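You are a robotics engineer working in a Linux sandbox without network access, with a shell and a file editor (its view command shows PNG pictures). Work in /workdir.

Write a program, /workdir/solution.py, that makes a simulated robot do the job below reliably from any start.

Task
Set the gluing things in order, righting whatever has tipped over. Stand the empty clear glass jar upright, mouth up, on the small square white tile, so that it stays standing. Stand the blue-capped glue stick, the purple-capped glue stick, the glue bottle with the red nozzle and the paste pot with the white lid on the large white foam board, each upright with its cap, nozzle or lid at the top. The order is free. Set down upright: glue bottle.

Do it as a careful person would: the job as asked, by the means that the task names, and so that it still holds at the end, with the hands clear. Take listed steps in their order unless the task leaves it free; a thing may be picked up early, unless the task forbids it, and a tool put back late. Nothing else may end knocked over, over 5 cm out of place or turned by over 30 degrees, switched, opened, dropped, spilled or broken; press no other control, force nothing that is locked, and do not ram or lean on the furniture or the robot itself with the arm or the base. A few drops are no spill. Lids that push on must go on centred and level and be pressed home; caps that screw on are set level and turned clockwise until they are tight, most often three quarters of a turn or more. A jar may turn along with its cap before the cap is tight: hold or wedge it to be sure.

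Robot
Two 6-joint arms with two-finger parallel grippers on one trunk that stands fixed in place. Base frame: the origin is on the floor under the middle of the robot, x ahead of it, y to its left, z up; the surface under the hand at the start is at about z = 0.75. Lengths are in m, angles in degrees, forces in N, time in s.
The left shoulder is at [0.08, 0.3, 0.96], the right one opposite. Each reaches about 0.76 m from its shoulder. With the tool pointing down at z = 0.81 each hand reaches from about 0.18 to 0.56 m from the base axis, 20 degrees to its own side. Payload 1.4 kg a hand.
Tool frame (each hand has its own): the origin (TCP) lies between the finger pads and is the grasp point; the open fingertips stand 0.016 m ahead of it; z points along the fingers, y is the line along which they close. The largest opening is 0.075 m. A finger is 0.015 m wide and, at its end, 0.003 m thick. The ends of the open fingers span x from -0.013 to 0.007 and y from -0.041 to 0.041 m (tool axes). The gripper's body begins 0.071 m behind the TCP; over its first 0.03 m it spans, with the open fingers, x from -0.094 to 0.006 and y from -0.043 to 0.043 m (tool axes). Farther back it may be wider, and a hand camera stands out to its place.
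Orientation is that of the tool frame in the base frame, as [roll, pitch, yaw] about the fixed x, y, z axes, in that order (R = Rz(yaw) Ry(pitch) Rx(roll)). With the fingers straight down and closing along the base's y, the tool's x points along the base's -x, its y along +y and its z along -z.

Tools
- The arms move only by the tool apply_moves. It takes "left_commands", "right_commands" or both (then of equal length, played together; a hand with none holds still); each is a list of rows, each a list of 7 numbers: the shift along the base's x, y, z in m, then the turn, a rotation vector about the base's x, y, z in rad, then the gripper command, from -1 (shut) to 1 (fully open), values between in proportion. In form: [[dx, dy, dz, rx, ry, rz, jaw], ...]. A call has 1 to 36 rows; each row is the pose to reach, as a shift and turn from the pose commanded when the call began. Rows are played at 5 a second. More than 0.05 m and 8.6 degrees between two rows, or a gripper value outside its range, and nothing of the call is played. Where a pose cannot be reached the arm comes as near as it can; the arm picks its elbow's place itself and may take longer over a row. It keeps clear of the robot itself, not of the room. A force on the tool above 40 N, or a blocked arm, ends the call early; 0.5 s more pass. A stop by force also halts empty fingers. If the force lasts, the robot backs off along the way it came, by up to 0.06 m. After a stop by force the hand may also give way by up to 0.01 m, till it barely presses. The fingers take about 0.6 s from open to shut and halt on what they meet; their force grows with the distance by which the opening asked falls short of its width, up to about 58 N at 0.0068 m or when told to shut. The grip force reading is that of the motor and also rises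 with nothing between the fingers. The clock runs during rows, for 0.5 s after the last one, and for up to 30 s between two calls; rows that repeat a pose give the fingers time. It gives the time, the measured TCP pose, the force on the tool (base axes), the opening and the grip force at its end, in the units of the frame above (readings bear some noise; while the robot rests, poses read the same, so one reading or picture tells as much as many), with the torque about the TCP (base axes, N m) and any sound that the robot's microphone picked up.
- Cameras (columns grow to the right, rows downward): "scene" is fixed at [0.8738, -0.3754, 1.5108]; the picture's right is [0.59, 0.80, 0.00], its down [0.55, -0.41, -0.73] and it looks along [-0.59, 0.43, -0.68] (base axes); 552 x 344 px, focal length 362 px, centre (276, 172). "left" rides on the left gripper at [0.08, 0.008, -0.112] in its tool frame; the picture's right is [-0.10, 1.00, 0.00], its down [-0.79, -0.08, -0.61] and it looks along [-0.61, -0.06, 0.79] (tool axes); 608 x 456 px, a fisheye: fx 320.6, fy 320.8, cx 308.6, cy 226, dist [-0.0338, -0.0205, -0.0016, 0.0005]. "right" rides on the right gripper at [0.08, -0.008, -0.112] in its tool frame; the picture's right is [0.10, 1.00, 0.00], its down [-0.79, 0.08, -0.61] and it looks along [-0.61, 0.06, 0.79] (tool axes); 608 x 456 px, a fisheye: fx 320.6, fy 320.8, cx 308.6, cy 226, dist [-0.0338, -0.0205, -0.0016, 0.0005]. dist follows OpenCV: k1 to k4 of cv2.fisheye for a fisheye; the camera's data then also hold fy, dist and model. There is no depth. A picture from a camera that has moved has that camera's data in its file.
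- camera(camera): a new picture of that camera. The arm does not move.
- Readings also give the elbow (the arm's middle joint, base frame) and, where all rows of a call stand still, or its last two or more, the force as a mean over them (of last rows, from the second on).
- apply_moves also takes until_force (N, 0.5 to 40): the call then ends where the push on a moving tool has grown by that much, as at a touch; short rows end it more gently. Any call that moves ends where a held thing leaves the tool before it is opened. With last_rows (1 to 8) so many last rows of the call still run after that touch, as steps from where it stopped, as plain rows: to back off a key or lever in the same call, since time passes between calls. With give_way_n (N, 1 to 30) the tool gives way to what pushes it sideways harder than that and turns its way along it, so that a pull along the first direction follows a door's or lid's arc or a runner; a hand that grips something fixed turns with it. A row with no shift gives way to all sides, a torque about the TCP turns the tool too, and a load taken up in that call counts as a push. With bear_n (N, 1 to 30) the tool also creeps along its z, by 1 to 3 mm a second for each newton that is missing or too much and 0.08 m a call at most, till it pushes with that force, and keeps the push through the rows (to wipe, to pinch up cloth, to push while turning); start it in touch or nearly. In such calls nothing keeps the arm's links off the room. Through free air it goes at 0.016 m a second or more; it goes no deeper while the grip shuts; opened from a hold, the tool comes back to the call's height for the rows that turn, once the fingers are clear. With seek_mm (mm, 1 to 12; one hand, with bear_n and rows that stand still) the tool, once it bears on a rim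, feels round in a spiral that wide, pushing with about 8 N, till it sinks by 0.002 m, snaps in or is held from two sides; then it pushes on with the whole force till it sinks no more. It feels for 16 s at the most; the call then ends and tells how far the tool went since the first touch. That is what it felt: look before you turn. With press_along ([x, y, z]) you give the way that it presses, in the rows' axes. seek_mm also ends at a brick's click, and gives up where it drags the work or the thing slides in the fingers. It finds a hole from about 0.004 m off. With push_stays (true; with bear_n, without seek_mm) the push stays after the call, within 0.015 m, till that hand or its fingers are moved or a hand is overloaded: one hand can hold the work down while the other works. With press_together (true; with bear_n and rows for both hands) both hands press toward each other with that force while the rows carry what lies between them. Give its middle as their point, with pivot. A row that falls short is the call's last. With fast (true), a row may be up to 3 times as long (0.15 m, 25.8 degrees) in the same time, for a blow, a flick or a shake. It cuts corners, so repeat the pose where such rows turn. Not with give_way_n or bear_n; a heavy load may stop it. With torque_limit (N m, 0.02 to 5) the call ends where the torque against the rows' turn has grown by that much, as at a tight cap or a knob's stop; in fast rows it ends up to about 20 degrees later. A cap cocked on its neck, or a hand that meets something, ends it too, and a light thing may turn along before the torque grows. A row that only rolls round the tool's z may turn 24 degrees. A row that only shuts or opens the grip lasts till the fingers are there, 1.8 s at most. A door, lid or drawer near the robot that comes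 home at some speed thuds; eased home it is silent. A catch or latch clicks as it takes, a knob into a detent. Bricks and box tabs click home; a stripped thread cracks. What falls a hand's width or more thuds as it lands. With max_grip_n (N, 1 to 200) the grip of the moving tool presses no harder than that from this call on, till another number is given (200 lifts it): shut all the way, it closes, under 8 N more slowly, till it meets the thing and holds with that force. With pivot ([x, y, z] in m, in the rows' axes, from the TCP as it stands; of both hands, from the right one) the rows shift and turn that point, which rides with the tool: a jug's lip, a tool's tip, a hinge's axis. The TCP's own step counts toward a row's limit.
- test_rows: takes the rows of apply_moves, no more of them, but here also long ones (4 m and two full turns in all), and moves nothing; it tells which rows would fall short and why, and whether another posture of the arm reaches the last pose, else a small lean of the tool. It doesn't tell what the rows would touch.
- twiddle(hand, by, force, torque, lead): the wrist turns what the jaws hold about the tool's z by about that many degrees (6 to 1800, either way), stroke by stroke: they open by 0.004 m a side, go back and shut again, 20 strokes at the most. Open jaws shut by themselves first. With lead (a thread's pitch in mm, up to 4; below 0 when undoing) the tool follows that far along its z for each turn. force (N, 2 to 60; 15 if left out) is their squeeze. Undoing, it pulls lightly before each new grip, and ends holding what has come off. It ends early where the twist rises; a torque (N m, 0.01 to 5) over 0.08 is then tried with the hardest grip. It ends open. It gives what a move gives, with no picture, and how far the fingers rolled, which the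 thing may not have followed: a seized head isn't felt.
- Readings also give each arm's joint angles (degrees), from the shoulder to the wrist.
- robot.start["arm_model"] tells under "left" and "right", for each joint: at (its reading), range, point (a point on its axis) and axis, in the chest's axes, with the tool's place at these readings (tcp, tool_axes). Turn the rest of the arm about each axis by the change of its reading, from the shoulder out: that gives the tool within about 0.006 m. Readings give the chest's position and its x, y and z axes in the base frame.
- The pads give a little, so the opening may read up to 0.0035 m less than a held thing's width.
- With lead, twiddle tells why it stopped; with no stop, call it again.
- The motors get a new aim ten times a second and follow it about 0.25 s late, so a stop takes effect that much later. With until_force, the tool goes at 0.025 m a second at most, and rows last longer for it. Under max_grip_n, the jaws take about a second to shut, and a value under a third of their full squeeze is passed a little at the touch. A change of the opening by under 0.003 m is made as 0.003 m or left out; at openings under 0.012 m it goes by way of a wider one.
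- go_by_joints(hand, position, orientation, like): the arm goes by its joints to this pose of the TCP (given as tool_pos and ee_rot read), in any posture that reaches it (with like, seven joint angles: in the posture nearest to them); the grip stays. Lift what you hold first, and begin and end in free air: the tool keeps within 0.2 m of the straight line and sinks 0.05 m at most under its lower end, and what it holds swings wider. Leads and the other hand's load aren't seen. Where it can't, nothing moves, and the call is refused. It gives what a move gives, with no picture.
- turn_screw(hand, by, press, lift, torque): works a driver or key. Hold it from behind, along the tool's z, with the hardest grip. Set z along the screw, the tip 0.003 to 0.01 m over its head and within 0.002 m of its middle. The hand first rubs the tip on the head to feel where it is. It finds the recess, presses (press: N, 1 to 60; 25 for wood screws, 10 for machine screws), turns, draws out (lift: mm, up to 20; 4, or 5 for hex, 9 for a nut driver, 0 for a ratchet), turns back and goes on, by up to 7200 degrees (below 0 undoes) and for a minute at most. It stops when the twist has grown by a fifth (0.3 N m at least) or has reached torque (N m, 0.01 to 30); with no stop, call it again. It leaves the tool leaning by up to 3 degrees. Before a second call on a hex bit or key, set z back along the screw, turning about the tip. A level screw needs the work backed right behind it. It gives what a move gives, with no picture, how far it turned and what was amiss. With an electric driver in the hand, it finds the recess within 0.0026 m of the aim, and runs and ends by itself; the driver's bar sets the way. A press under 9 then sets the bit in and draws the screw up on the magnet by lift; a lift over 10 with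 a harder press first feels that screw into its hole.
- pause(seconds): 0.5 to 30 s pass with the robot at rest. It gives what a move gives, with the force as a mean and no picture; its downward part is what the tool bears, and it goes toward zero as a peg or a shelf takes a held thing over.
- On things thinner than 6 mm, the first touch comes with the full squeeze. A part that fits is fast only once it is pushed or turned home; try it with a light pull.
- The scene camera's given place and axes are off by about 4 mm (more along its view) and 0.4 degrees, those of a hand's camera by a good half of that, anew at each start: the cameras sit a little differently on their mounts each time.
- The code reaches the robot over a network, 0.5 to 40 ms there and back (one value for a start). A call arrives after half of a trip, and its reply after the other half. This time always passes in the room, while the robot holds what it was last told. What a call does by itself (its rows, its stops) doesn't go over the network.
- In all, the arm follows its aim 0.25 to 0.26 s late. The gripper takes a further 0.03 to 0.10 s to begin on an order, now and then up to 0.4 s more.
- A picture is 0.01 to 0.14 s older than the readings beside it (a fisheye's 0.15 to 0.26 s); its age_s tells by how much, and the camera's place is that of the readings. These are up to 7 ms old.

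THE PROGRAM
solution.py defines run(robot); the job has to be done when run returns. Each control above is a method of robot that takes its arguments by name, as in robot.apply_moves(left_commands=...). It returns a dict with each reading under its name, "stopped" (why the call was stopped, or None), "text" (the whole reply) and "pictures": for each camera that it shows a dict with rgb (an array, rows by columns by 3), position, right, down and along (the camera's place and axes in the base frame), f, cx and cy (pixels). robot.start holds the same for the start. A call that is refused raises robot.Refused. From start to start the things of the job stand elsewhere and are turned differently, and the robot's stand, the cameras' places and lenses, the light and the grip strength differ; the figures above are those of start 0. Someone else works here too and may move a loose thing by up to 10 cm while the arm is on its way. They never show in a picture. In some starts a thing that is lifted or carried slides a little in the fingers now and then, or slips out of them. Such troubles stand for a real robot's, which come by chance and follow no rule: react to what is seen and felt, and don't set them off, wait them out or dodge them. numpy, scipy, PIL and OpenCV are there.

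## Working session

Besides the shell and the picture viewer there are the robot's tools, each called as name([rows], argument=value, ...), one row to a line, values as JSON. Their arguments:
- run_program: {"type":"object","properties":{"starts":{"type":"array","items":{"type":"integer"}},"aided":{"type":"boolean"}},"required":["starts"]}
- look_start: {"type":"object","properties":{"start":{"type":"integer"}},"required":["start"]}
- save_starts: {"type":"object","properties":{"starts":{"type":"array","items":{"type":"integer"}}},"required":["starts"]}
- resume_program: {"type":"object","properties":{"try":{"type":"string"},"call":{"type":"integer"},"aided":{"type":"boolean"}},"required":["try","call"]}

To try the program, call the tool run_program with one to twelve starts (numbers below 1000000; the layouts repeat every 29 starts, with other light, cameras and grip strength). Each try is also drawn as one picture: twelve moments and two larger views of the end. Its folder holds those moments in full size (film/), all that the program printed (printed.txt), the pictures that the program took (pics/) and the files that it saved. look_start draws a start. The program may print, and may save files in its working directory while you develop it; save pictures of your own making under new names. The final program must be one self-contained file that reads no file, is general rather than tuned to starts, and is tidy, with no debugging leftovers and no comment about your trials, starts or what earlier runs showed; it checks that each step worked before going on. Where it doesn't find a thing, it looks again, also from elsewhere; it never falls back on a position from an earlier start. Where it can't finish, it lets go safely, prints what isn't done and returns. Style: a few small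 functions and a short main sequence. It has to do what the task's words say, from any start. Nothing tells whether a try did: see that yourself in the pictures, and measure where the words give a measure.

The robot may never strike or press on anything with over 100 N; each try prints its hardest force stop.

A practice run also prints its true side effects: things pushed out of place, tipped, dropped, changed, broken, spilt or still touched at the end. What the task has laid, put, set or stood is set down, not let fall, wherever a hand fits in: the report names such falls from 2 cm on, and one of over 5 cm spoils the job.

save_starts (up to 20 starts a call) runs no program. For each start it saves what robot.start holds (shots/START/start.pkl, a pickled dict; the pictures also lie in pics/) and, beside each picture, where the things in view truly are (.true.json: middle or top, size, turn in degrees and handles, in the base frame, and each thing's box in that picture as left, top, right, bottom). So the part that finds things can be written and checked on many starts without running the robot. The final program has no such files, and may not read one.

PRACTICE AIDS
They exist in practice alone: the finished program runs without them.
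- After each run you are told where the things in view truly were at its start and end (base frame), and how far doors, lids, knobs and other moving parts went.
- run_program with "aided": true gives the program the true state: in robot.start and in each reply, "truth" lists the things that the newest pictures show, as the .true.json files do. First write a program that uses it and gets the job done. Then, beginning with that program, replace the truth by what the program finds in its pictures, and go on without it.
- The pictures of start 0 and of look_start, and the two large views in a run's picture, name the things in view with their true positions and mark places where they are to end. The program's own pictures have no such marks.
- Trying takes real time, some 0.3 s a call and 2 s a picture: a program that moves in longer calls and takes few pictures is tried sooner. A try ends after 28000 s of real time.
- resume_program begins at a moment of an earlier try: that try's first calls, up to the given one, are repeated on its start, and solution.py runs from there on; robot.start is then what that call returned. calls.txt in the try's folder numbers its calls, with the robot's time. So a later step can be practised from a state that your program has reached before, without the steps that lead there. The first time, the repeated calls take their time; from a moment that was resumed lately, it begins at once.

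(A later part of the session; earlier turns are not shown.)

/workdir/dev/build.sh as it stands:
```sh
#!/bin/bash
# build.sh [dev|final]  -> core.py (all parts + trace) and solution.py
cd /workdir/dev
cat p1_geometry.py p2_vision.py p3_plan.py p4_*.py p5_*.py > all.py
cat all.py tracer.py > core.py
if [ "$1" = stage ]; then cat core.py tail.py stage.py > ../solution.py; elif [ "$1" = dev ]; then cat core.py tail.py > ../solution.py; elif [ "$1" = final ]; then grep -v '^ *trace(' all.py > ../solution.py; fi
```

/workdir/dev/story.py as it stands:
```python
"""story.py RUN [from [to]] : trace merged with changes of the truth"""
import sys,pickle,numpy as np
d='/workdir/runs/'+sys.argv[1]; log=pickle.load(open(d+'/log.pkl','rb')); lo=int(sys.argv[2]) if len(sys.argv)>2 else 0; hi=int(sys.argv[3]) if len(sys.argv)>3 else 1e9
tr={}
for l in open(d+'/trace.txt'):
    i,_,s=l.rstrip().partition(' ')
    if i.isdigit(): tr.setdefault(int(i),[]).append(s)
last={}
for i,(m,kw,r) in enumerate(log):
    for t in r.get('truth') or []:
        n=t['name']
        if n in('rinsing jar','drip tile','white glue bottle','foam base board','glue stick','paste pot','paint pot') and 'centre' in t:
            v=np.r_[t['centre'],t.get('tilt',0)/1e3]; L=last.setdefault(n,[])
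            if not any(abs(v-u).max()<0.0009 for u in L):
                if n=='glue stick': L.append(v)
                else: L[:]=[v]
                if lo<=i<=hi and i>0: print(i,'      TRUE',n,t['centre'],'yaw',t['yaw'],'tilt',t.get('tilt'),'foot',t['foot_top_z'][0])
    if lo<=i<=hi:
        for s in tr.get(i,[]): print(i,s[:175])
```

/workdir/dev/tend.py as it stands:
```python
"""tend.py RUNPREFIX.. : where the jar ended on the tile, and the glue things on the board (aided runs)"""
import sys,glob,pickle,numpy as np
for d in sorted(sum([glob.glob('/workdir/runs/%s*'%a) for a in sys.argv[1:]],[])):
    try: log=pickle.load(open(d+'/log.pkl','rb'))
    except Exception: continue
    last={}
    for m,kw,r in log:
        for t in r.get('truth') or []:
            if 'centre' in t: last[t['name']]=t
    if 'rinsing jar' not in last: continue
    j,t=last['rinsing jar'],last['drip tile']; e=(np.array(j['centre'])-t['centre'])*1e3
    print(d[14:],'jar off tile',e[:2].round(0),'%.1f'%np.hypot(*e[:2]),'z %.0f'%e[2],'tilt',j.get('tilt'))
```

run_program(starts=[29,30,31,32,33,34,35,36], aided=true)

```text
start 29: the program ran to its end; ended at 811 s after 397 calls; force stops 0; side effects: none; picture: runs/018_start29/film.png
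truly, at the start (base frame, m): rinsing jar middle [0.541, 0.225, 0.782], turned -89.0 degrees; drip tile middle [0.345, 0.175, 0.753], turned -171.0 degrees; white glue bottle middle [0.5, -0.013, 0.837], turned -85.0 degrees; foam base board top [0.38, -0.196, 0.755], turned -90.0 degrees; glue stick middle [0.53, -0.236, 0.791], turned -90.0 degrees; glue stick middle [0.55, -0.146, 0.791], turned -90.0 degrees; paste pot middle [0.39, 0.004, 0.775], turned -90.0 degrees; paint pot lid middle [0.43, 0.224, 0.797], turned -90.0 degrees; paint pot middle [0.43, 0.224, 0.775], turned -90.0 degrees; glue stick cap middle [0.53, -0.236, 0.822], turned -90.0 degrees; foam base board middle [0.38, -0.196, 0.752], turned -90.0 degrees; blue glue stick knob middle [0.53, -0.236, 0.756], turned to -0.0 degrees (shut 0.0, open 720.0); glue stick cap middle [0.55, -0.146, 0.822], turned -90.0 degrees; paper swim ring middle [0.58, -0.285, 0.75], its own corners [[0.569, -0.274, 0.75], [0.569, -0.296, 0.75], [0.591, -0.296, 0.75], [0.591, -0.274, 0.75]], 100% lying open; paper swim ring middle [0.585, -0.215, 0.75], its own corners [[0.574, -0.204, 0.75], [0.574, -0.226, 0.75], [0.596, -0.226, 0.75], [0.596, -0.204, 0.75]], 100% lying open; wooden parasol stand middle [0.65, -0.245, 0.763], turned -90.0 degrees
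truly, at the end (base frame, m): rinsing jar middle [0.344, 0.176, 0.8], turned -170.0 degrees; drip tile middle [0.345, 0.175, 0.753], turned -171.0 degrees; white glue bottle middle [0.378, -0.128, 0.842], turned -33.0 degrees; foam base board top [0.381, -0.196, 0.755], turned -90.0 degrees; glue stick middle [0.415, -0.275, 0.796], turned -45.0 degrees; glue stick middle [0.418, -0.2, 0.796], turned -90.0 degrees; paste pot middle [0.349, -0.206, 0.78], turned -90.0 degrees; glue stick cap middle [0.415, -0.275, 0.827], turned -45.0 degrees; blue glue stick knob middle [0.415, -0.275, 0.761], turned to 0.1 degrees (shut 0.0, open 720.0); paste pot lid middle [0.349, -0.206, 0.802], turned -90.0 degrees; paint pot lid middle [0.43, 0.224, 0.797], turned -90.0 degrees; glue stick cap middle [0.418, -0.2, 0.827], turned -90.0 degrees; paint pot middle [0.43, 0.224, 0.775], turned -90.0 degrees
truly, parts that move: blue glue stick knob turns from 0 (shut) to 720 (open) degrees: -0 at the start, -0 to 0.1 on the way, 0.1 at the end; hot glue rod slides from 0 (shut) to 45 (open) mm: 0 at the start, 0 to 0 on the way, 0 at the end; purple glue stick knob turns from 0 (shut) to 720 (open) degrees: -0 at the start, -0 to -0 on the way, -0 at the end; black binder clip jaw turns from 0 (shut) to 38 (open) degrees: -0 at the start, -0 to -0 on the way, -0 at the end; black binder clip upper wire turns from 0 (shut) to 160 (open) degrees: -0 at the start, -0 to -0 on the way, -0 at the end; black binder clip lower wire turns from 0 (shut) to 160 (open) degrees: -0 at the start, -0 to -0 on the way, -0 at the end
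Looking again, since the jar has moved.
All things stand in their places.

start 30: the program ran to its end; ended at 663 s after 341 calls; force stops 0; side effects: none; picture: runs/018_start30/film.png
truly, at the start (base frame, m): rinsing jar middle [0.591, 0.31, 0.782], turned -89.0 degrees; drip tile middle [0.415, 0.205, 0.753], turned 69.0 degrees; white glue bottle middle [0.558, 0.082, 0.837], turned 168.0 degrees; foam base board top [0.43, -0.111, 0.755], turned -90.0 degrees; glue stick middle [0.58, -0.151, 0.791], turned -90.0 degrees; glue stick middle [0.6, -0.061, 0.791], turned -90.0 degrees; paste pot middle [0.44, 0.089, 0.775], turned -90.0 degrees; foam base board middle [0.43, -0.111, 0.752], turned -90.0 degrees; glue stick cap middle [0.58, -0.151, 0.822], turned -90.0 degrees; paper swim ring middle [0.63, -0.335, 0.75], its own corners [[0.619, -0.324, 0.75], [0.619, -0.346, 0.75], [0.641, -0.346, 0.75], [0.641, -0.324, 0.75]], 100% lying open; blue glue stick knob middle [0.58, -0.151, 0.756], turned to -0.0 degrees (shut 0.0, open 720.0); paper swim ring middle [0.635, -0.265, 0.75], its own corners [[0.624, -0.254, 0.75], [0.624, -0.276, 0.75], [0.646, -0.276, 0.75], [0.646, -0.254, 0.75]], 100% lying open; paint pot lid middle [0.48, 0.309, 0.797], turned -90.0 degrees; paint pot middle [0.48, 0.309, 0.775], turned -90.0 degrees; glue stick cap middle [0.6, -0.061, 0.822], turned -90.0 degrees; wooden parasol stand middle [0.7, -0.295, 0.763], turned -90.0 degrees
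truly, at the end (base frame, m): rinsing jar middle [0.42, 0.205, 0.8], turned -150.0 degrees; drip tile middle [0.415, 0.205, 0.753], turned 69.0 degrees; white glue bottle middle [0.432, -0.036, 0.842], turned 159.0 degrees; glue stick middle [0.469, -0.186, 0.796], turned -90.0 degrees; glue stick middle [0.466, -0.117, 0.796], turned -165.0 degrees; paste pot middle [0.393, -0.124, 0.78], turned -90.0 degrees; paint pot lid middle [0.48, 0.309, 0.797], turned -90.0 degrees; paint pot middle [0.48, 0.309, 0.775], turned -90.0 degrees
truly, parts that move: blue glue stick knob turns from 0 (shut) to 720 (open) degrees: -0 at the start, -0 to -0 on the way, 0 at the end; purple glue stick knob turns from 0 (shut) to 720 (open) degrees: -0 at the start, -0 to -0 on the way, 0 at the end; black binder clip jaw turns from 0 (shut) to 38 (open) degrees: -0 at the start, -0 to -0 on the way, -0 at the end; black binder clip upper wire turns from 0 (shut) to 160 (open) degrees: -0 at the start, -0 to -0 on the way, -0 at the end; black binder clip lower wire turns from 0 (shut) to 160 (open) degrees: -0 at the start, -0 to -0 on the way, -0 at the end
All things stand in their places.

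start 31: the program ran to its end; ended at 662 s after 356 calls; force stops 0; side effects: none; picture: runs/018_start31/film.png
truly, at the start (base frame, m): rinsing jar middle [0.591, 0.252, 0.782], turned -89.0 degrees; drip tile middle [0.457, 0.122, 0.753], turned 120.0 degrees; white glue bottle middle [0.562, 0.066, 0.837], turned -178.0 degrees; foam base board top [0.43, -0.169, 0.755], turned -90.0 degrees; glue stick middle [0.58, -0.209, 0.791], turned -90.0 degrees; glue stick middle [0.6, -0.119, 0.791], turned -90.0 degrees; paste pot middle [0.44, 0.031, 0.775], turned -90.0 degrees; paint pot lid middle [0.48, 0.251, 0.797], turned -90.0 degrees; paint pot middle [0.48, 0.251, 0.775], turned -90.0 degrees; foam base board middle [0.43, -0.169, 0.752], turned -90.0 degrees; glue stick cap middle [0.58, -0.209, 0.822], turned -90.0 degrees; blue glue stick knob middle [0.58, -0.209, 0.756], turned to -0.0 degrees (shut 0.0, open 720.0); paper swim ring middle [0.635, -0.315, 0.75], its own corners [[0.624, -0.304, 0.75], [0.624, -0.326, 0.75], [0.646, -0.326, 0.75], [0.646, -0.304, 0.75]], 100% lying open; glue stick cap middle [0.6, -0.119, 0.822], turned -90.0 degrees; paper swim ring middle [0.63, -0.385, 0.75], its own corners [[0.619, -0.374, 0.75], [0.619, -0.396, 0.75], [0.641, -0.396, 0.75], [0.641, -0.374, 0.75]], 100% lying open; paste pot lid middle [0.44, 0.031, 0.797], turned -90.0 degrees
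truly, at the end (base frame, m): rinsing jar middle [0.457, 0.124, 0.8], turned -152.0 degrees; drip tile middle [0.457, 0.122, 0.753], turned 120.0 degrees; white glue bottle middle [0.432, -0.101, 0.842], turned -150.0 degrees; foam base board top [0.431, -0.169, 0.755], turned -90.0 degrees; glue stick middle [0.467, -0.242, 0.796], turned -149.0 degrees; glue stick middle [0.467, -0.178, 0.796], turned -165.0 degrees; paste pot middle [0.4, -0.178, 0.78], turned -90.0 degrees; glue stick cap middle [0.467, -0.242, 0.827], turned -149.0 degrees; paint pot lid middle [0.48, 0.251, 0.797], turned -90.0 degrees; paint pot middle [0.48, 0.251, 0.775], turned -90.0 degrees
truly, parts that move: blue glue stick knob turns from 0 (shut) to 720 (open) degrees: -0 at the start, -0 to -0 on the way, -0 at the end; purple glue stick knob turns from 0 (shut) to 720 (open) degrees: -0 at the start, -0 to -0 on the way, 0 at the end; black binder clip jaw turns from 0 (shut) to 38 (open) degrees: -0 at the start, -0 to -0 on the way, -0 at the end; black binder clip upper wire turns from 0 (shut) to 160 (open) degrees: -0 at the start, -0 to -0 on the way, -0 at the end; black binder clip lower wire turns from 0 (shut) to 160 (open) degrees: -0 at the start, -0 to -0 on the way, -0 at the end
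All things stand in their places.

start 32: the program ran to its end; ended at 1014 s after 499 calls; force stops 0; side effects: none; picture: runs/018_start32/film.png
truly, at the start (base frame, m): rinsing jar middle [0.541, 0.182, 0.782], turned -89.0 degrees; drip tile middle [0.448, 0.09, 0.753], turned 137.0 degrees; white glue bottle middle [0.473, -0.069, 0.837], turned -81.0 degrees; foam base board top [0.38, -0.239, 0.755], turned -90.0 degrees; glue stick middle [0.53, -0.279, 0.791], turned -90.0 degrees; glue stick middle [0.55, -0.189, 0.791], turned -90.0 degrees; paste pot middle [0.39, -0.039, 0.775], turned -90.0 degrees; glue stick cap middle [0.53, -0.279, 0.822], turned -90.0 degrees; foam base board middle [0.38, -0.239, 0.752], turned -90.0 degrees; paint pot lid middle [0.43, 0.181, 0.797], turned -90.0 degrees; paint pot middle [0.43, 0.181, 0.775], turned -90.0 degrees; blue glue stick knob middle [0.53, -0.279, 0.756], turned to -0.0 degrees (shut 0.0, open 720.0); glue stick cap middle [0.55, -0.189, 0.822], turned -90.0 degrees; purple glue stick knob middle [0.55, -0.189, 0.756], turned to -0.0 degrees (shut 0.0, open 720.0); paper swim ring middle [0.58, -0.335, 0.75], its own corners [[0.569, -0.324, 0.75], [0.569, -0.346, 0.75], [0.591, -0.346, 0.75], [0.591, -0.324, 0.75]], 100% lying open; paper swim ring middle [0.585, -0.265, 0.75], its own corners [[0.574, -0.254, 0.75], [0.574, -0.276, 0.75], [0.596, -0.276, 0.75], [0.596, -0.254, 0.75]], 100% lying open
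truly, at the end (base frame, m): rinsing jar middle [0.448, 0.09, 0.8], turned -10.0 degrees; drip tile middle [0.448, 0.09, 0.753], turned 137.0 degrees; white glue bottle middle [0.38, -0.169, 0.842], turned -38.0 degrees; foam base board top [0.381, -0.239, 0.755], turned -90.0 degrees; glue stick middle [0.416, -0.315, 0.796], turned -91.0 degrees; glue stick middle [0.418, -0.246, 0.796], turned -90.0 degrees; paste pot middle [0.35, -0.249, 0.78], turned -90.0 degrees; glue stick cap middle [0.416, -0.315, 0.827], turned -91.0 degrees; blue glue stick knob middle [0.416, -0.315, 0.761], turned to -0.0 degrees (shut 0.0, open 720.0); paste pot lid middle [0.35, -0.249, 0.802], turned -90.0 degrees; glue stick cap middle [0.418, -0.246, 0.827], turned -90.0 degrees; foam base board middle [0.381, -0.239, 0.752], turned -90.0 degrees; purple glue stick knob middle [0.418, -0.246, 0.761], turned to 0.0 degrees (shut 0.0, open 720.0)
truly, parts that move: blue glue stick knob turns from 0 (shut) to 720 (open) degrees: -0 at the start, -0 to -0 on the way, -0 at the end; purple glue stick knob turns from 0 (shut) to 720 (open) degrees: -0 at the start, -0 to -0 on the way, 0 at the end; black binder clip jaw turns from 0 (shut) to 38 (open) degrees: -0 at the start, -0 to -0 on the way, -0 at the end; black binder clip upper wire turns from 0 (shut) to 160 (open) degrees: -0 at the start, -0 to -0 on the way, -0 at the end; black binder clip lower wire turns from 0 (shut) to 160 (open) degrees: -0 at the start, -0 to -0 on the way, -0 at the end
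Looking again, since stopped in row 3 (right hand): the held thing left the tool; the commanded pose is now the measured one.
Looking again, since stopped in row 10 (left hand): the held thing left the tool; the commanded pose is now the measured one.
All things stand in their places.

start 33: the program ran to its end; ended at 631 s after 329 calls; force stops 0; side effects: none; picture: runs/018_start33/film.png
truly, at the start (base frame, m): rinsing jar middle [0.591, 0.248, 0.782], turned -89.0 degrees; drip tile middle [0.367, 0.232, 0.753], turned 143.0 degrees; white glue bottle middle [0.555, -0.013, 0.837], turned -108.0 degrees; foam base board top [0.43, -0.173, 0.755], turned -90.0 degrees; glue stick middle [0.58, -0.213, 0.791], turned -90.0 degrees; glue stick middle [0.6, -0.123, 0.791], turned -90.0 degrees; paste pot middle [0.44, 0.027, 0.775], turned -90.0 degrees; paint pot lid middle [0.48, 0.247, 0.797], turned -90.0 degrees; paint pot middle [0.48, 0.247, 0.775], turned -90.0 degrees; foam base board middle [0.43, -0.173, 0.752], turned -90.0 degrees; glue stick cap middle [0.58, -0.213, 0.822], turned -90.0 degrees; blue glue stick knob middle [0.58, -0.213, 0.756], turned to -0.0 degrees (shut 0.0, open 720.0); paper swim ring middle [0.635, -0.315, 0.75], its own corners [[0.624, -0.304, 0.75], [0.624, -0.326, 0.75], [0.646, -0.326, 0.75], [0.646, -0.304, 0.75]], 100% lying open; glue stick cap middle [0.6, -0.123, 0.822], turned -90.0 degrees; paper swim ring middle [0.63, -0.385, 0.75], its own corners [[0.619, -0.374, 0.75], [0.619, -0.396, 0.75], [0.641, -0.396, 0.75], [0.641, -0.374, 0.75]], 100% lying open; paste pot lid middle [0.44, 0.027, 0.797], turned -90.0 degrees
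truly, at the end (base frame, m): rinsing jar middle [0.367, 0.237, 0.8], turned -164.0 degrees; drip tile middle [0.367, 0.232, 0.753], turned 143.0 degrees; white glue bottle middle [0.432, -0.109, 0.842], turned -163.0 degrees; foam base board top [0.431, -0.173, 0.755], turned -90.0 degrees; glue stick middle [0.468, -0.25, 0.796], turned -90.0 degrees; glue stick middle [0.468, -0.179, 0.796], turned -165.0 degrees; paste pot middle [0.4, -0.182, 0.78], turned -90.0 degrees; glue stick cap middle [0.468, -0.25, 0.827], turned -90.0 degrees; paint pot lid middle [0.48, 0.247, 0.797], turned -90.0 degrees; blue glue stick knob middle [0.468, -0.25, 0.761], turned to 0.0 degrees (shut 0.0, open 720.0); paste pot lid middle [0.4, -0.182, 0.802], turned -90.0 degrees
truly, parts that move: blue glue stick knob turns from 0 (shut) to 720 (open) degrees: -0 at the start, -0 to -0 on the way, 0 at the end; purple glue stick knob turns from 0 (shut) to 720 (open) degrees: -0 at the start, -0 to -0 on the way, -0 at the end; black binder clip jaw turns from 0 (shut) to 38 (open) degrees: -0 at the start, -0 to -0 on the way, -0 at the end; black binder clip upper wire turns from 0 (shut) to 160 (open) degrees: -0 at the start, -0 to -0 on the way, -0 at the end; black binder clip lower wire turns from 0 (shut) to 160 (open) degrees: -0 at the start, -0 to -0 on the way, -0 at the end
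All things stand in their places.

start 34: the program ran to its end; ended at 657 s after 349 calls; force stops 0; side effects: none; picture: runs/018_start34/film.png
truly, at the start (base frame, m): rinsing jar middle [0.715, 0.092, 0.782], turned -134.0 degrees; drip tile middle [0.554, 0.125, 0.753], turned -93.0 degrees; white glue bottle middle [0.497, -0.083, 0.837], turned 17.0 degrees; foam base board top [0.304, -0.092, 0.755], turned -135.0 degrees; glue stick middle [0.382, -0.226, 0.791], turned -135.0 degrees; glue stick middle [0.46, -0.177, 0.791], turned -135.0 degrees; paste pot middle [0.453, 0.042, 0.775], turned -135.0 degrees; glue stick cap middle [0.382, -0.226, 0.822], turned -135.0 degrees; blue glue stick knob middle [0.382, -0.226, 0.756], turned to -0.0 degrees (shut 0.0, open 720.0); glue stick cap middle [0.46, -0.177, 0.822], turned -135.0 degrees; paper swim ring middle [0.524, -0.315, 0.75], its own corners [[0.524, -0.299, 0.75], [0.509, -0.315, 0.75], [0.524, -0.33, 0.75], [0.54, -0.315, 0.75]], 100% lying open; paper air bed middle [0.529, -0.314, 0.75], its own corners [[0.521, -0.299, 0.75], [0.512, -0.317, 0.75], [0.541, -0.33, 0.75], [0.549, -0.313, 0.75]], 100% lying open; purple glue stick knob middle [0.46, -0.177, 0.756], turned to -0.0 degrees (shut 0.0, open 720.0); paper swim ring middle [0.297, -0.389, 0.75], its own corners [[0.297, -0.373, 0.75], [0.282, -0.389, 0.75], [0.297, -0.404, 0.75], [0.312, -0.389, 0.75]], 100% lying open; wooden parasol stand middle [0.322, -0.456, 0.763], turned -135.0 degrees; paper parasol middle [0.556, -0.38, 0.774], turned -120.0 degrees
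truly, at the end (base frame, m): rinsing jar middle [0.552, 0.123, 0.8], turned -55.0 degrees; drip tile middle [0.554, 0.125, 0.753], turned -93.0 degrees; white glue bottle middle [0.358, -0.051, 0.842], turned 20.0 degrees; foam base board top [0.305, -0.092, 0.755], turned -135.0 degrees; glue stick middle [0.275, -0.171, 0.796], turned -105.0 degrees; glue stick middle [0.329, -0.116, 0.796], turned -150.0 degrees; paste pot middle [0.274, -0.078, 0.78], turned -135.0 degrees; hot glue rod middle [0.315, -0.671, 0.868], slid to 0.0 (shut 0.0, open 0.045); glue gun switch middle [0.291, -0.703, 0.889], slid to 0.0 (shut 0.0, open 0.008); hot glue gun middle [0.262, -0.742, 0.818], turned -127.0 degrees; glue gun trigger middle [0.268, -0.733, 0.831], slid to -0.0 (shut 0.0, open 0.01); wooden parasol stand middle [0.322, -0.456, 0.763], turned -135.0 degrees; paper swim ring middle [0.244, -0.435, 0.75], its own corners [[0.244, -0.419, 0.75], [0.229, -0.435, 0.75], [0.244, -0.45, 0.75], [0.259, -0.435, 0.75]], 100% lying open; paper swim ring middle [0.297, -0.389, 0.75], its own corners [[0.297, -0.373, 0.75], [0.282, -0.389, 0.75], [0.297, -0.404, 0.75], [0.312, -0.389, 0.75]], 100% lying open; wiping cloth middle [0.477, -0.625, 0.751], its own corners [[0.479, -0.509, 0.751], [0.368, -0.619, 0.751], [0.474, -0.733, 0.751], [0.585, -0.623, 0.751]], 100% lying open; paste brush middle [0.343, -0.824, 0.754], turned -137.0 degrees
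truly, parts that move: blue glue stick knob turns from 0 (shut) to 720 (open) degrees: -0 at the start, -0 to -0 on the way, -0 at the end; purple glue stick knob turns from 0 (shut) to 720 (open) degrees: -0 at the start, -0 to -0 on the way, 0 at the end; hot glue rod slides from 0 (shut) to 45 (open) mm: 0 at the start, 0 to 0 on the way, 0 at the end; black binder clip jaw turns from 0 (shut) to 38 (open) degrees: -0 at the start, -0 to -0 on the way, -0 at the end; black binder clip upper wire turns from 0 (shut) to 160 (open) degrees: -0 at the start, -0 to -0 on the way, -0 at the end; black binder clip lower wire turns from 0 (shut) to 160 (open) degrees: -0 at the start, -0 to -0 on the way, -0 at the end; glue gun switch slides from 0 (shut) to 8 (open) mm: 0 at the start, 0 to 0 on the way, 0 at the end; glue gun trigger slides from 0 (shut) to 10 (open) mm: -0 at the start, -0 to -0 on the way, -0 at the end
All things stand in their places.

start 35: the program ran to its end; ended at 619 s after 318 calls; force stops 0; side effects: none; picture: runs/018_start35/film.png
truly, at the start (base frame, m): rinsing jar middle [0.541, 0.225, 0.782], turned -89.0 degrees; drip tile middle [0.336, 0.221, 0.753], turned 89.0 degrees; white glue bottle middle [0.466, 0.008, 0.837], turned -53.0 degrees; foam base board top [0.38, -0.196, 0.755], turned -90.0 degrees; glue stick middle [0.53, -0.236, 0.791], turned -90.0 degrees; glue stick middle [0.55, -0.146, 0.791], turned -90.0 degrees; paste pot middle [0.39, 0.004, 0.775], turned -90.0 degrees; paint pot lid middle [0.43, 0.224, 0.797], turned -90.0 degrees; paint pot middle [0.43, 0.224, 0.775], turned -90.0 degrees; glue stick cap middle [0.53, -0.236, 0.822], turned -90.0 degrees; foam base board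 middle [0.38, -0.196, 0.752], turned -90.0 degrees; blue glue stick knob middle [0.53, -0.236, 0.756], turned to -0.0 degrees (shut 0.0, open 720.0); glue stick cap middle [0.55, -0.146, 0.822], turned -90.0 degrees; paper swim ring middle [0.58, -0.285, 0.75], its own corners [[0.569, -0.274, 0.75], [0.569, -0.296, 0.75], [0.591, -0.296, 0.75], [0.591, -0.274, 0.75]], 100% lying open; paper swim ring middle [0.585, -0.215, 0.75], its own corners [[0.574, -0.204, 0.75], [0.574, -0.226, 0.75], [0.596, -0.226, 0.75], [0.596, -0.204, 0.75]], 100% lying open; wooden parasol stand middle [0.65, -0.245, 0.763], turned -90.0 degrees
truly, at the end (base frame, m): rinsing jar middle [0.338, 0.218, 0.8], turned -166.0 degrees; drip tile middle [0.336, 0.221, 0.753], turned 89.0 degrees; white glue bottle middle [0.384, -0.124, 0.842], turned -74.0 degrees; foam base board top [0.381, -0.196, 0.755], turned -90.0 degrees; glue stick middle [0.418, -0.271, 0.796], turned -75.0 degrees; glue stick middle [0.416, -0.201, 0.796], turned -91.0 degrees; paste pot middle [0.34, -0.197, 0.78], turned -135.0 degrees; glue stick cap middle [0.418, -0.271, 0.827], turned -75.0 degrees; blue glue stick knob middle [0.418, -0.271, 0.761], turned to 0.1 degrees (shut 0.0, open 720.0); paste pot lid middle [0.34, -0.197, 0.802], turned -135.0 degrees; glue stick cap middle [0.416, -0.201, 0.827], turned -91.0 degrees; paint pot lid middle [0.43, 0.224, 0.797], turned -90.0 degrees; paint pot middle [0.43, 0.224, 0.775], turned -90.0 degrees
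truly, parts that move: blue glue stick knob turns from 0 (shut) to 720 (open) degrees: -0 at the start, -0 to 0.1 on the way, 0.1 at the end; hot glue rod slides from 0 (shut) to 45 (open) mm: 0 at the start, 0 to 0 on the way, 0 at the end; purple glue stick knob turns from 0 (shut) to 720 (open) degrees: -0 at the start, -0 to 0.2 on the way, 0.2 at the end; black binder clip jaw turns from 0 (shut) to 38 (open) degrees: -0 at the start, -0 to -0 on the way, -0 at the end; black binder clip upper wire turns from 0 (shut) to 160 (open) degrees: -0 at the start, -0 to -0 on the way, -0 at the end; black binder clip lower wire turns from 0 (shut) to 160 (open) degrees: -0 at the start, -0 to -0 on the way, -0 at the end
All things stand in their places.

start 36: the program ran to its end; ended at 684 s after 342 calls; force stops 0; side effects: none; picture: runs/018_start36/film.png
truly, at the start (base frame, m): rinsing jar middle [0.491, 0.288, 0.782], turned -89.0 degrees; drip tile middle [0.274, 0.25, 0.753], turned -19.0 degrees; white glue bottle middle [0.423, 0.06, 0.837], turned -130.0 degrees; foam base board top [0.33, -0.133, 0.755], turned -90.0 degrees; glue stick middle [0.48, -0.173, 0.791], turned -90.0 degrees; glue stick middle [0.5, -0.083, 0.791], turned -90.0 degrees; paste pot middle [0.34, 0.067, 0.775], turned -90.0 degrees; paint pot lid middle [0.38, 0.287, 0.797], turned -90.0 degrees; paint pot middle [0.38, 0.287, 0.775], turned -90.0 degrees; glue stick cap middle [0.48, -0.173, 0.822], turned -90.0 degrees; paper swim ring middle [0.53, -0.335, 0.75], its own corners [[0.519, -0.324, 0.75], [0.519, -0.346, 0.75], [0.541, -0.346, 0.75], [0.541, -0.324, 0.75]], 100% lying open; paper swim ring middle [0.535, -0.265, 0.75], its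 own corners [[0.524, -0.254, 0.75], [0.524, -0.276, 0.75], [0.546, -0.276, 0.75], [0.546, -0.254, 0.75]], 100% lying open; blue glue stick knob middle [0.48, -0.173, 0.756], turned to -0.0 degrees (shut 0.0, open 720.0); foam base board middle [0.33, -0.133, 0.752], turned -90.0 degrees; wooden parasol stand middle [0.6, -0.295, 0.763], turned -90.0 degrees; glue stick cap middle [0.5, -0.083, 0.822], turned -90.0 degrees
truly, at the end (base frame, m): rinsing jar middle [0.28, 0.243, 0.8], turned -20.0 degrees; drip tile middle [0.274, 0.25, 0.753], turned -19.0 degrees; white glue bottle middle [0.331, -0.067, 0.842], turned -167.0 degrees; glue stick middle [0.367, -0.208, 0.796], turned -74.0 degrees; glue stick middle [0.365, -0.136, 0.796], turned 14.0 degrees; paste pot middle [0.292, -0.134, 0.78], turned -105.0 degrees; paint pot lid middle [0.38, 0.287, 0.797], turned -90.0 degrees; paint pot middle [0.38, 0.287, 0.775], turned -90.0 degrees; glue stick cap middle [0.367, -0.208, 0.827], turned -74.0 degrees; craft paper sheet middle [0.612, 0.535, 0.75], its own corners [[0.511, 0.614, 0.75], [0.503, 0.467, 0.75], [0.713, 0.456, 0.75], [0.721, 0.603, 0.75]], 100% lying open; paper swim ring middle [0.53, -0.335, 0.75], its own corners [[0.519, -0.324, 0.75], [0.519, -0.346, 0.75], [0.541, -0.346, 0.75], [0.541, -0.324, 0.75]], 100% lying open; blue glue stick knob middle [0.367, -0.208, 0.761], turned to -0.0 degrees (shut 0.0, open 720.0)
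truly, parts that move: blue glue stick knob turns from 0 (shut) to 720 (open) degrees: -0 at the start, -0 to -0 on the way, -0 at the end; purple glue stick knob turns from 0 (shut) to 720 (open) degrees: -0 at the start, -0 to -0 on the way, 0 at the end; black binder clip jaw turns from 0 (shut) to 38 (open) degrees: -0 at the start, -0 to -0 on the way, -0 at the end; black binder clip upper wire turns from 0 (shut) to 160 (open) degrees: -0 at the start, -0 to -0 on the way, -0 at the end; black binder clip lower wire turns from 0 (shut) to 160 (open) degrees: -0 at the start, -0 to -0 on the way, -0 at the end
All things stand in their places.
```

```bash
cd /workdir/dev; python rep.py 018 | sed -E 's/[0-9]+:mouth 0(, |$)//g' | cut -c1-420; python tend.py 018; python story.py 018_start36 285 342 | grep -v settle | cut -c1-200
```

```text
018_start29 46:blue/R2 85:purp/R2 120:past/R4 154:bott/R2 201:jar/L13 243:jar/R4 [249 TROUBLE the jar has moved] 275:jar/L11 311:jar/R4
   low 46:mouth 0.4588, 188:boar 0.42, 249:Sjar* 0.84, 397:mouth 0.3138, 
   settles 48, over tol 51, max 9.9
018_start30 46:blue/R2 82:purp/R2 128:past/L4 168:bott/R2 209:jar/L13 252:jar/L6
   low 46:mouth 0.3556, 198:boar 0.34, 341:mouth 0.4025, 
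   settles 41, over tol 51, max 14.8
018_start31 45:blue/R2 88:purp/R2 130:past/R4 173:bott/L3 217:jar/L11 262:jar/L6
   low 45:mouth 0.576, 102:purp 0.36, 173:past 0.29, 206:boar 0.41, 356:mouth 0.3465, 
   settles 41, over tol 62, max 9.4
018_start32 46:blue/R2 87:purp/R2 128:past/R4 165:bott/R1 [183 STOP stopped in row 3 (right hand): the held thing left the tool; the ] [186 TROUBLE stopped in row 3 (right hand): the held thing left the tool; t] 206:bott/R1 244:jar/L12 [273 STOP stopped in row 10 (left hand): the held thing left the tool; the ] [276 TROUBLE stopped in row 10 (left hand): the held thing left the tool; t] 297:jar/L11 333:jar/R4 431:jar
   low 46:mouth 0.453, 143:past 0.34, 233:boar 0.41, 431:mouth 0.3599, 499:mouth 0.1412, 
   held 383:jar 0mm 0.38/0.18
   settles 50, over tol 75, max 12.8
018_start33 45:blue/R2 83:purp/R3 122:past/R4 163:bott/L2 204:jar/L15 248:jar/L5
   low 45:mouth 0.4433, 298:jar 0.41, 329:mouth 0.3048, 
   settles 42, over tol 47, max 17.1
018_start34 48:blue/R2 81:purp/R2 121:past/L4 160:bott/L2 208:jar/L21 248:jar/R4
   low 48:mouth 0.2774, 48:mouth 0.5532, 160:past 0.40, 217:jar 0.41, 224:jar 0.40, 349:mouth 0.4434, 
   held 233:jar 0mm 0.32/0.12
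   settles 37, over tol 64, max 13.9
018_start35 46:blue/R2 84:purp/R2 119:past/R4 155:bott/R1 194:jar/L14 237:jar/L5
   low 46:mouth 0.5836, 124:past 0.34, 129:past 0.30, 132:past 0.39, 318:mouth 0.2932, 
   settles 39, over tol 41, max 10.2
018_start36 45:blue/R2 84:purp/R2 122:past/R5 157:bott/L1 196:jar/L14 243:jar/R5
   low 45:mouth 0.5545, 157:past 0.28, 301:jar 0.35, 342:mouth 0.368, 
   held 145:past 0mm 0.31/0.11
   settles 39, over tol 54, max 14.7
018_start29 jar off tile [-1.  1.] 1.4 z 47 tilt 0
018_start30 jar off tile [5. 0.] 5.0 z 47 tilt 0
018_start31 jar off tile [0. 2.] 2.0 z 47 tilt 0
018_start32 jar off tile [0. 0.] 0.0 z 47 tilt 0
018_start33 jar off tile [0. 5.] 5.0 z 47 tilt 0
018_start34 jar off tile [-2. -2.] 2.8 z 47 tilt 0
018_start35 jar off tile [ 2. -3.] 3.6 z 47 tilt 0
018_start36 jar off tile [ 6. -7.] 9.2 z 47 tilt 0
285       TRUE rinsing jar [0.323, 0.15, 0.829] yaw -46.0 tilt 24 foot 0.771
286       TRUE rinsing jar [0.323, 0.151, 0.829] yaw -46.0 tilt 24 foot 0.771
287 slide jar 0 0.5896 0.3896 0.2373
287 held jar (0.3114 0.1483 0.8001 h52.4 t22.8 l-0) 66.3
288       TRUE rinsing jar [0.283, 0.238, 0.827] yaw -12.0 tilt 5 foot 0.779
289       TRUE rinsing jar [0.282, 0.239, 0.823] yaw -11.0 tilt 6 foot 0.775
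290       TRUE rinsing jar [0.282, 0.24, 0.823] yaw -11.0 tilt 6 foot 0.775
292 slide jar 0 0.6255 0.4255 0.1393
292 held jar (0.2748 0.2489 0.7947 h90.2 t-0.3 l0) 66.3
292 sight tile (0.2752 0.2480 0.7500 h71.6 t-0.0 l0) (0.2743 0.2540 0.7546 h70.5 t-0.0 l0) 0.4694
293       TRUE rinsing jar [0.282, 0.244, 0.822] yaw -11.0 tilt 7 foot 0.774
294       TRUE rinsing jar [0.284, 0.246, 0.825] yaw -11.0 tilt 7 foot 0.777
295       TRUE rinsing jar [0.282, 0.249, 0.803] yaw -11.0 tilt 6 foot 0.755
296 lower [  2.58   3.15 -21.85]
297 lower [  0.01   3.69 -21.95]
298       TRUE rinsing jar [0.285, 0.249, 0.8] yaw -12.0 tilt 0 foot 0.756
299       TRUE rinsing jar [0.28, 0.243, 0.8] yaw -20.0 tilt 0 foot 0.756
301 sight jar (0.2752 0.2480 0.7560 h90.0 t0.0 l0) (0.2763 0.2453 0.7597 h90.0 t0.0 l0) 0.3478
342 search board True 0 (0.3308 -0.1341 0.7500 h179.9 t-0.0 l0) [1.09 0.94 0.94 0.94 0.19]
342 mouth 0
342 search bottle True 0 (0.3308 -0.0675 0.7550 h-77.7 t-0.0 l0) [0.76 0.6  0.59 0.61 0.24 0.12 0.11 0.12 0.11]
342 mouth 0
342 search blue stick True 0 (0.3664 -0.2090 0.7550 h-54.6 t-0.0 l-0) [1.05 0.9  0.76 0.06 0.03 0.33 0.36 0.2  0.14]
342 mouth 0
342 search purple stick True 0 (0.3641 -0.1375 0.7550 h81.5 t0.0 l-0) [ 0.92  0.77  0.09  0.04  0.07  0.32 -0.11  0.05  0.26]
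342 mouth 0
342 search tile True 0 (0.2745 0.2479 0.7500 h71.4 t-0.0 l0) [1.12 0.97 0.97 0.97 0.38]
342 mouth 0
342 search paste pot True 0 (0.2926 -0.1346 0.7550 h122.6 t-0.0 l-0) [ 0.73  0.58 -0.2   0.03  0.07 -0.11 -0.04 -0.05 -0.02]
342 mouth 0.368
342 search paint pot True 0 (0.3792 0.2838 0.7500 h17.3 t0.0 l0) [0.96 0.82 0.82 0.44 0.81 0.47 0.44 0.48 0.32]
342 mouth 0
342 search jar True 0 (0.2802 0.2401 0.7560 h76.3 t0.0 l-0) [ 0.82  0.7   0.1   0.1   0.06  0.18 -0.01  0.24  0.14]
342 mouth 0
```

View /workdir/runs/018_start36/film.png

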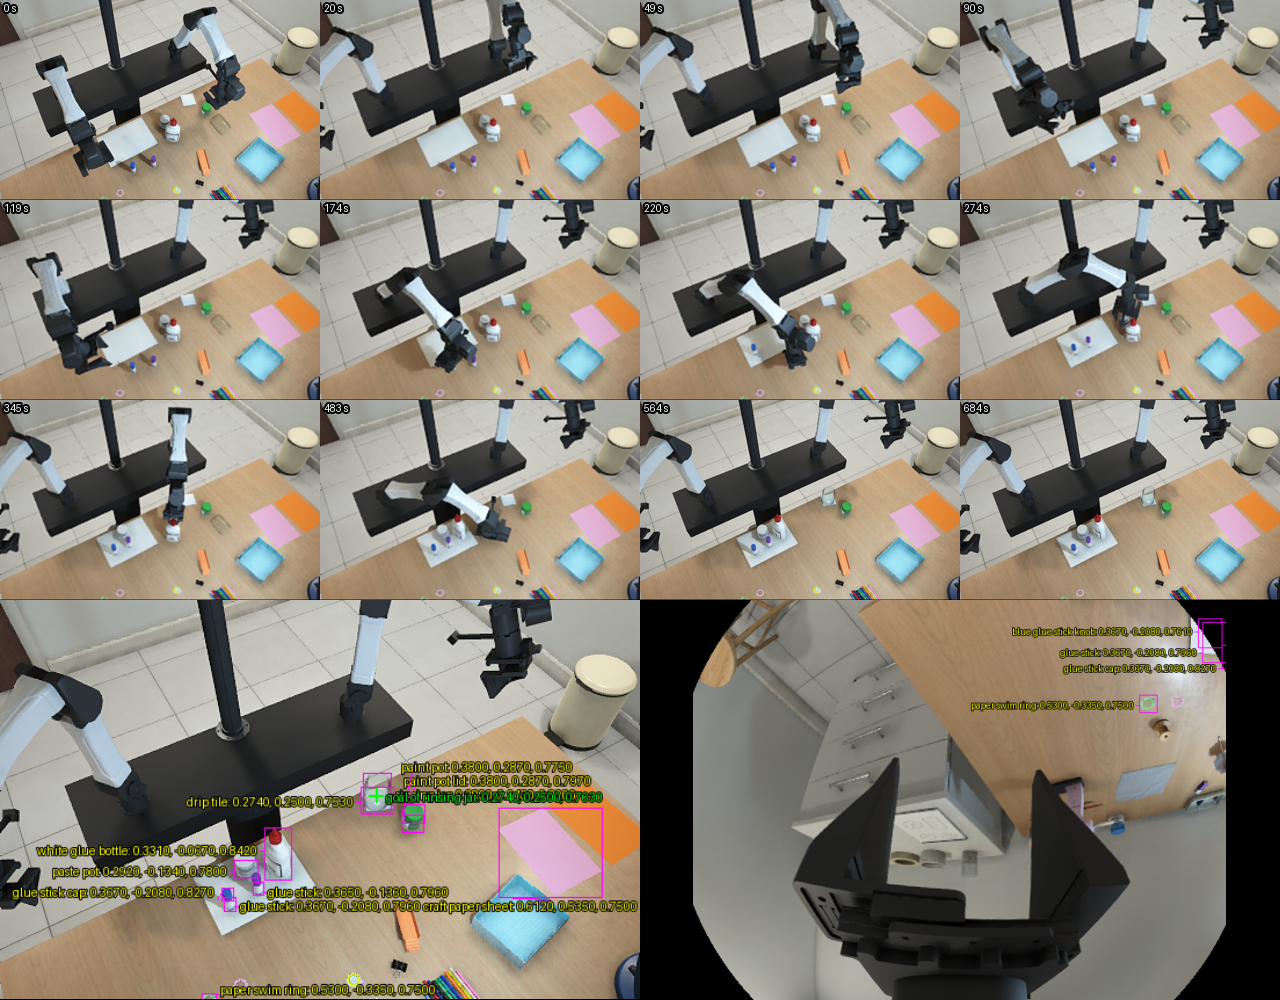

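```bash
cd /workdir/dev; python story.py 018_start32 333 470 | grep -v -e settle -e "mouth 0$" -e "search [bpt]" | cut -c1-180 | awk 'NR<200' | grep -v "^3[4-6][0-9]       TRUE"
```

```text
333 sight jar (0.4796 0.0386 0.7830 h-75.0 t90.0 l0) (0.4814 0.0399 0.7835 h-75.4 t90.0 l-0) 0.7704
333 plan jar right 4.46 (0.4940 -0.0084 0.7830 h-75.4 t215.0 l0) (0.4484 0.0895 0.8060 h60.0 t125.0 l0)
339 search jar True 0 (0.4774 0.0449 0.7830 h-73.8 t90.0 l-0) [0.98 0.12 0.12 0.05 0.4  0.27 0.28 0.05 0.07]
341 sight jar (0.4814 0.0399 0.7830 h-75.4 t90.0 l0) (0.4786 0.0449 0.7812 h-75.2 t90.0 l-0) 0.6394
349 sight jar (0.4786 0.0449 0.7830 h-75.2 t90.0 l-0) (0.4793 0.0439 0.7837 h-74.5 t90.0 l-0) 0.6576
357 sight jar (0.4793 0.0439 0.7830 h-74.5 t90.0 l-0) (0.4794 0.0440 0.7855 h-74.6 t90.0 l-0) 0.5579
359 grip jar 0.0657
365 slide jar 0 0.9245 0.7245 0.1436
365 held jar (0.4788 0.0426 0.8214 h-74.8 t89.5 l-0) 65.7
370 slide jar 0 0.8271 0.6271 0.1395
370 held jar (0.3242 0.0615 0.8158 h-34.5 t61.1 l-5) 65.7
371       TRUE rinsing jar [0.38, 0.051, 0.836] yaw -58.0 tilt 29 foot 0.777
372       TRUE rinsing jar [0.382, 0.052, 0.835] yaw -58.0 tilt 28 foot 0.777
374 slide jar 0 0.4307 0.2307 0.2548
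374 held jar (0.3601 0.0484 0.8039 h10.4 t30.2 l-3) 65.7
375       TRUE rinsing jar [0.396, 0.049, 0.833] yaw -29.0 tilt 16 foot 0.779
376       TRUE rinsing jar [0.399, 0.051, 0.835] yaw -29.0 tilt 15 foot 0.782
378 slide jar 0 0.7475 0.5475 0.258
378 held jar (0.3896 0.0421 0.7983 h37.9 t17.4 l-2) 65.7
379       TRUE rinsing jar [0.446, 0.088, 0.833] yaw -10.0 tilt 4 foot 0.787
380       TRUE rinsing jar [0.451, 0.09, 0.837] yaw -10.0 tilt 5 foot 0.79
381       TRUE rinsing jar [0.449, 0.089, 0.835] yaw -10.0 tilt 4 foot 0.788
383 slide jar 0 0.3805 0.1805 0.2014
383 held jar (0.4498 0.0902 0.7962 h60.0 t-0.4 l0) 65.4
383 sight tile (0.4484 0.0895 0.7500 h47.0 t0.0 l0) (0.4506 0.0947 0.7495 h47.2 t0.0 l0) 0.7507
384       TRUE rinsing jar [0.452, 0.093, 0.837] yaw -10.0 tilt 4 foot 0.79
385       TRUE rinsing jar [0.45, 0.093, 0.834] yaw -10.0 tilt 4 foot 0.787
386       TRUE rinsing jar [0.451, 0.094, 0.806] yaw -10.0 tilt 4 foot 0.759
387       TRUE rinsing jar [0.449, 0.095, 0.803] yaw -9.0 tilt 4 foot 0.756
387 lower [ -0.54   0.32 -32.9 ]
388       TRUE rinsing jar [0.451, 0.095, 0.802] yaw -10.0 tilt 4 foot 0.755
388 lower [ -0.12   1.87 -33.43]
389       TRUE rinsing jar [0.452, 0.096, 0.802] yaw -9.0 tilt 5 foot 0.755
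389 lower [  2.22   1.57 -33.41]
390       TRUE rinsing jar [0.455, 0.1, 0.8] yaw -10.0 tilt 0 foot 0.756
393 sight jar (0.4484 0.0895 0.7560 h60.0 t0.0 l0) (0.4499 0.0927 0.7542 h60.0 t0.0 l0) 0.4518
431 mouth 0.3599
431 search jar True 0 (0.4548 0.0999 0.7560 h38.1 t0.0 l0) [0.91 0.75 0.09 0.15 0.14 0.26 0.29 0.21 0.21]
431 plan jar left 1.59 (0.4548 0.0999 0.8110 h-45.0 t160.0 l0) (0.4485 0.0897 0.8110 h-45.0 t160.0 l0)
434 search jar True 0 (0.4559 0.0969 0.7560 h6.2 t0.0 l0) [ 1.16  0.71  0.07 -0.07  0.16  0.46  0.3   0.15  0.1 ]
436 sight jar (0.4548 0.0999 0.7560 h-45.0 t0.0 l0) (0.4563 0.0962 0.7554 h-45.0 t0.0 l-0) 0.6942
439 sight jar (0.4563 0.0962 0.7560 h-45.0 t0.0 l-0) (0.4559 0.0973 0.7565 h-45.0 t0.0 l0) 0.653
443 sight jar (0.4559 0.0973 0.7560 h-45.0 t0.0 l0) (0.4562 0.0975 0.7565 h-45.0 t0.0 l0) 0.5787
444 grip jar 0.0654
447       TRUE rinsing jar [0.453, 0.101, 0.824] yaw -10.0 tilt 1 foot 0.779
448       TRUE rinsing jar [0.454, 0.1, 0.832] yaw -10.0 tilt 0 foot 0.787
450 slide jar 0 0.9532 0.7532 0.4314
450 held jar (0.4565 0.0992 0.7889 h-44.8 t0.2 l0) 65.7
450 sight tile (0.4485 0.0897 0.7500 h46.8 t0.0 l0) (0.4503 0.0887 0.7496 h47.0 t0.0 l0) 0.9526
451       TRUE rinsing jar [0.448, 0.091, 0.84] yaw -10.0 tilt 0 foot 0.796
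452       TRUE rinsing jar [0.449, 0.09, 0.816] yaw -10.0 tilt 0 foot 0.771
453       TRUE rinsing jar [0.449, 0.089, 0.814] yaw -10.0 tilt 0 foot 0.769
453 lower [  0.53  -0.78 -25.74]
454       TRUE rinsing jar [0.448, 0.091, 0.808] yaw -10.0 tilt 1 foot 0.764
454 lower [ -0.52   0.81 -31.2 ]
455       TRUE rinsing jar [0.449, 0.09, 0.805] yaw -10.0 tilt 0 foot 0.76
455 lower [  0.12  -0.07 -35.12]
456       TRUE rinsing jar [0.448, 0.09, 0.8] yaw -10.0 tilt 0 foot 0.756
456 lower [ -0.44  -0.36 -39.61]
457 lower [  0.25   0.44 -39.8 ]
458 lower [  0.65   0.74 -40.21]
462 sight jar (0.4485 0.0897 0.7560 h-45.0 t0.0 l0) (0.4516 0.0879 0.7556 h-45.0 t-0.0 l-0) 0.6493
```

```bash
cd /workdir/dev; ./build.sh stage; python -c "import ast;ast.parse(open('../solution.py').read())"
```

```text
(no output)
```

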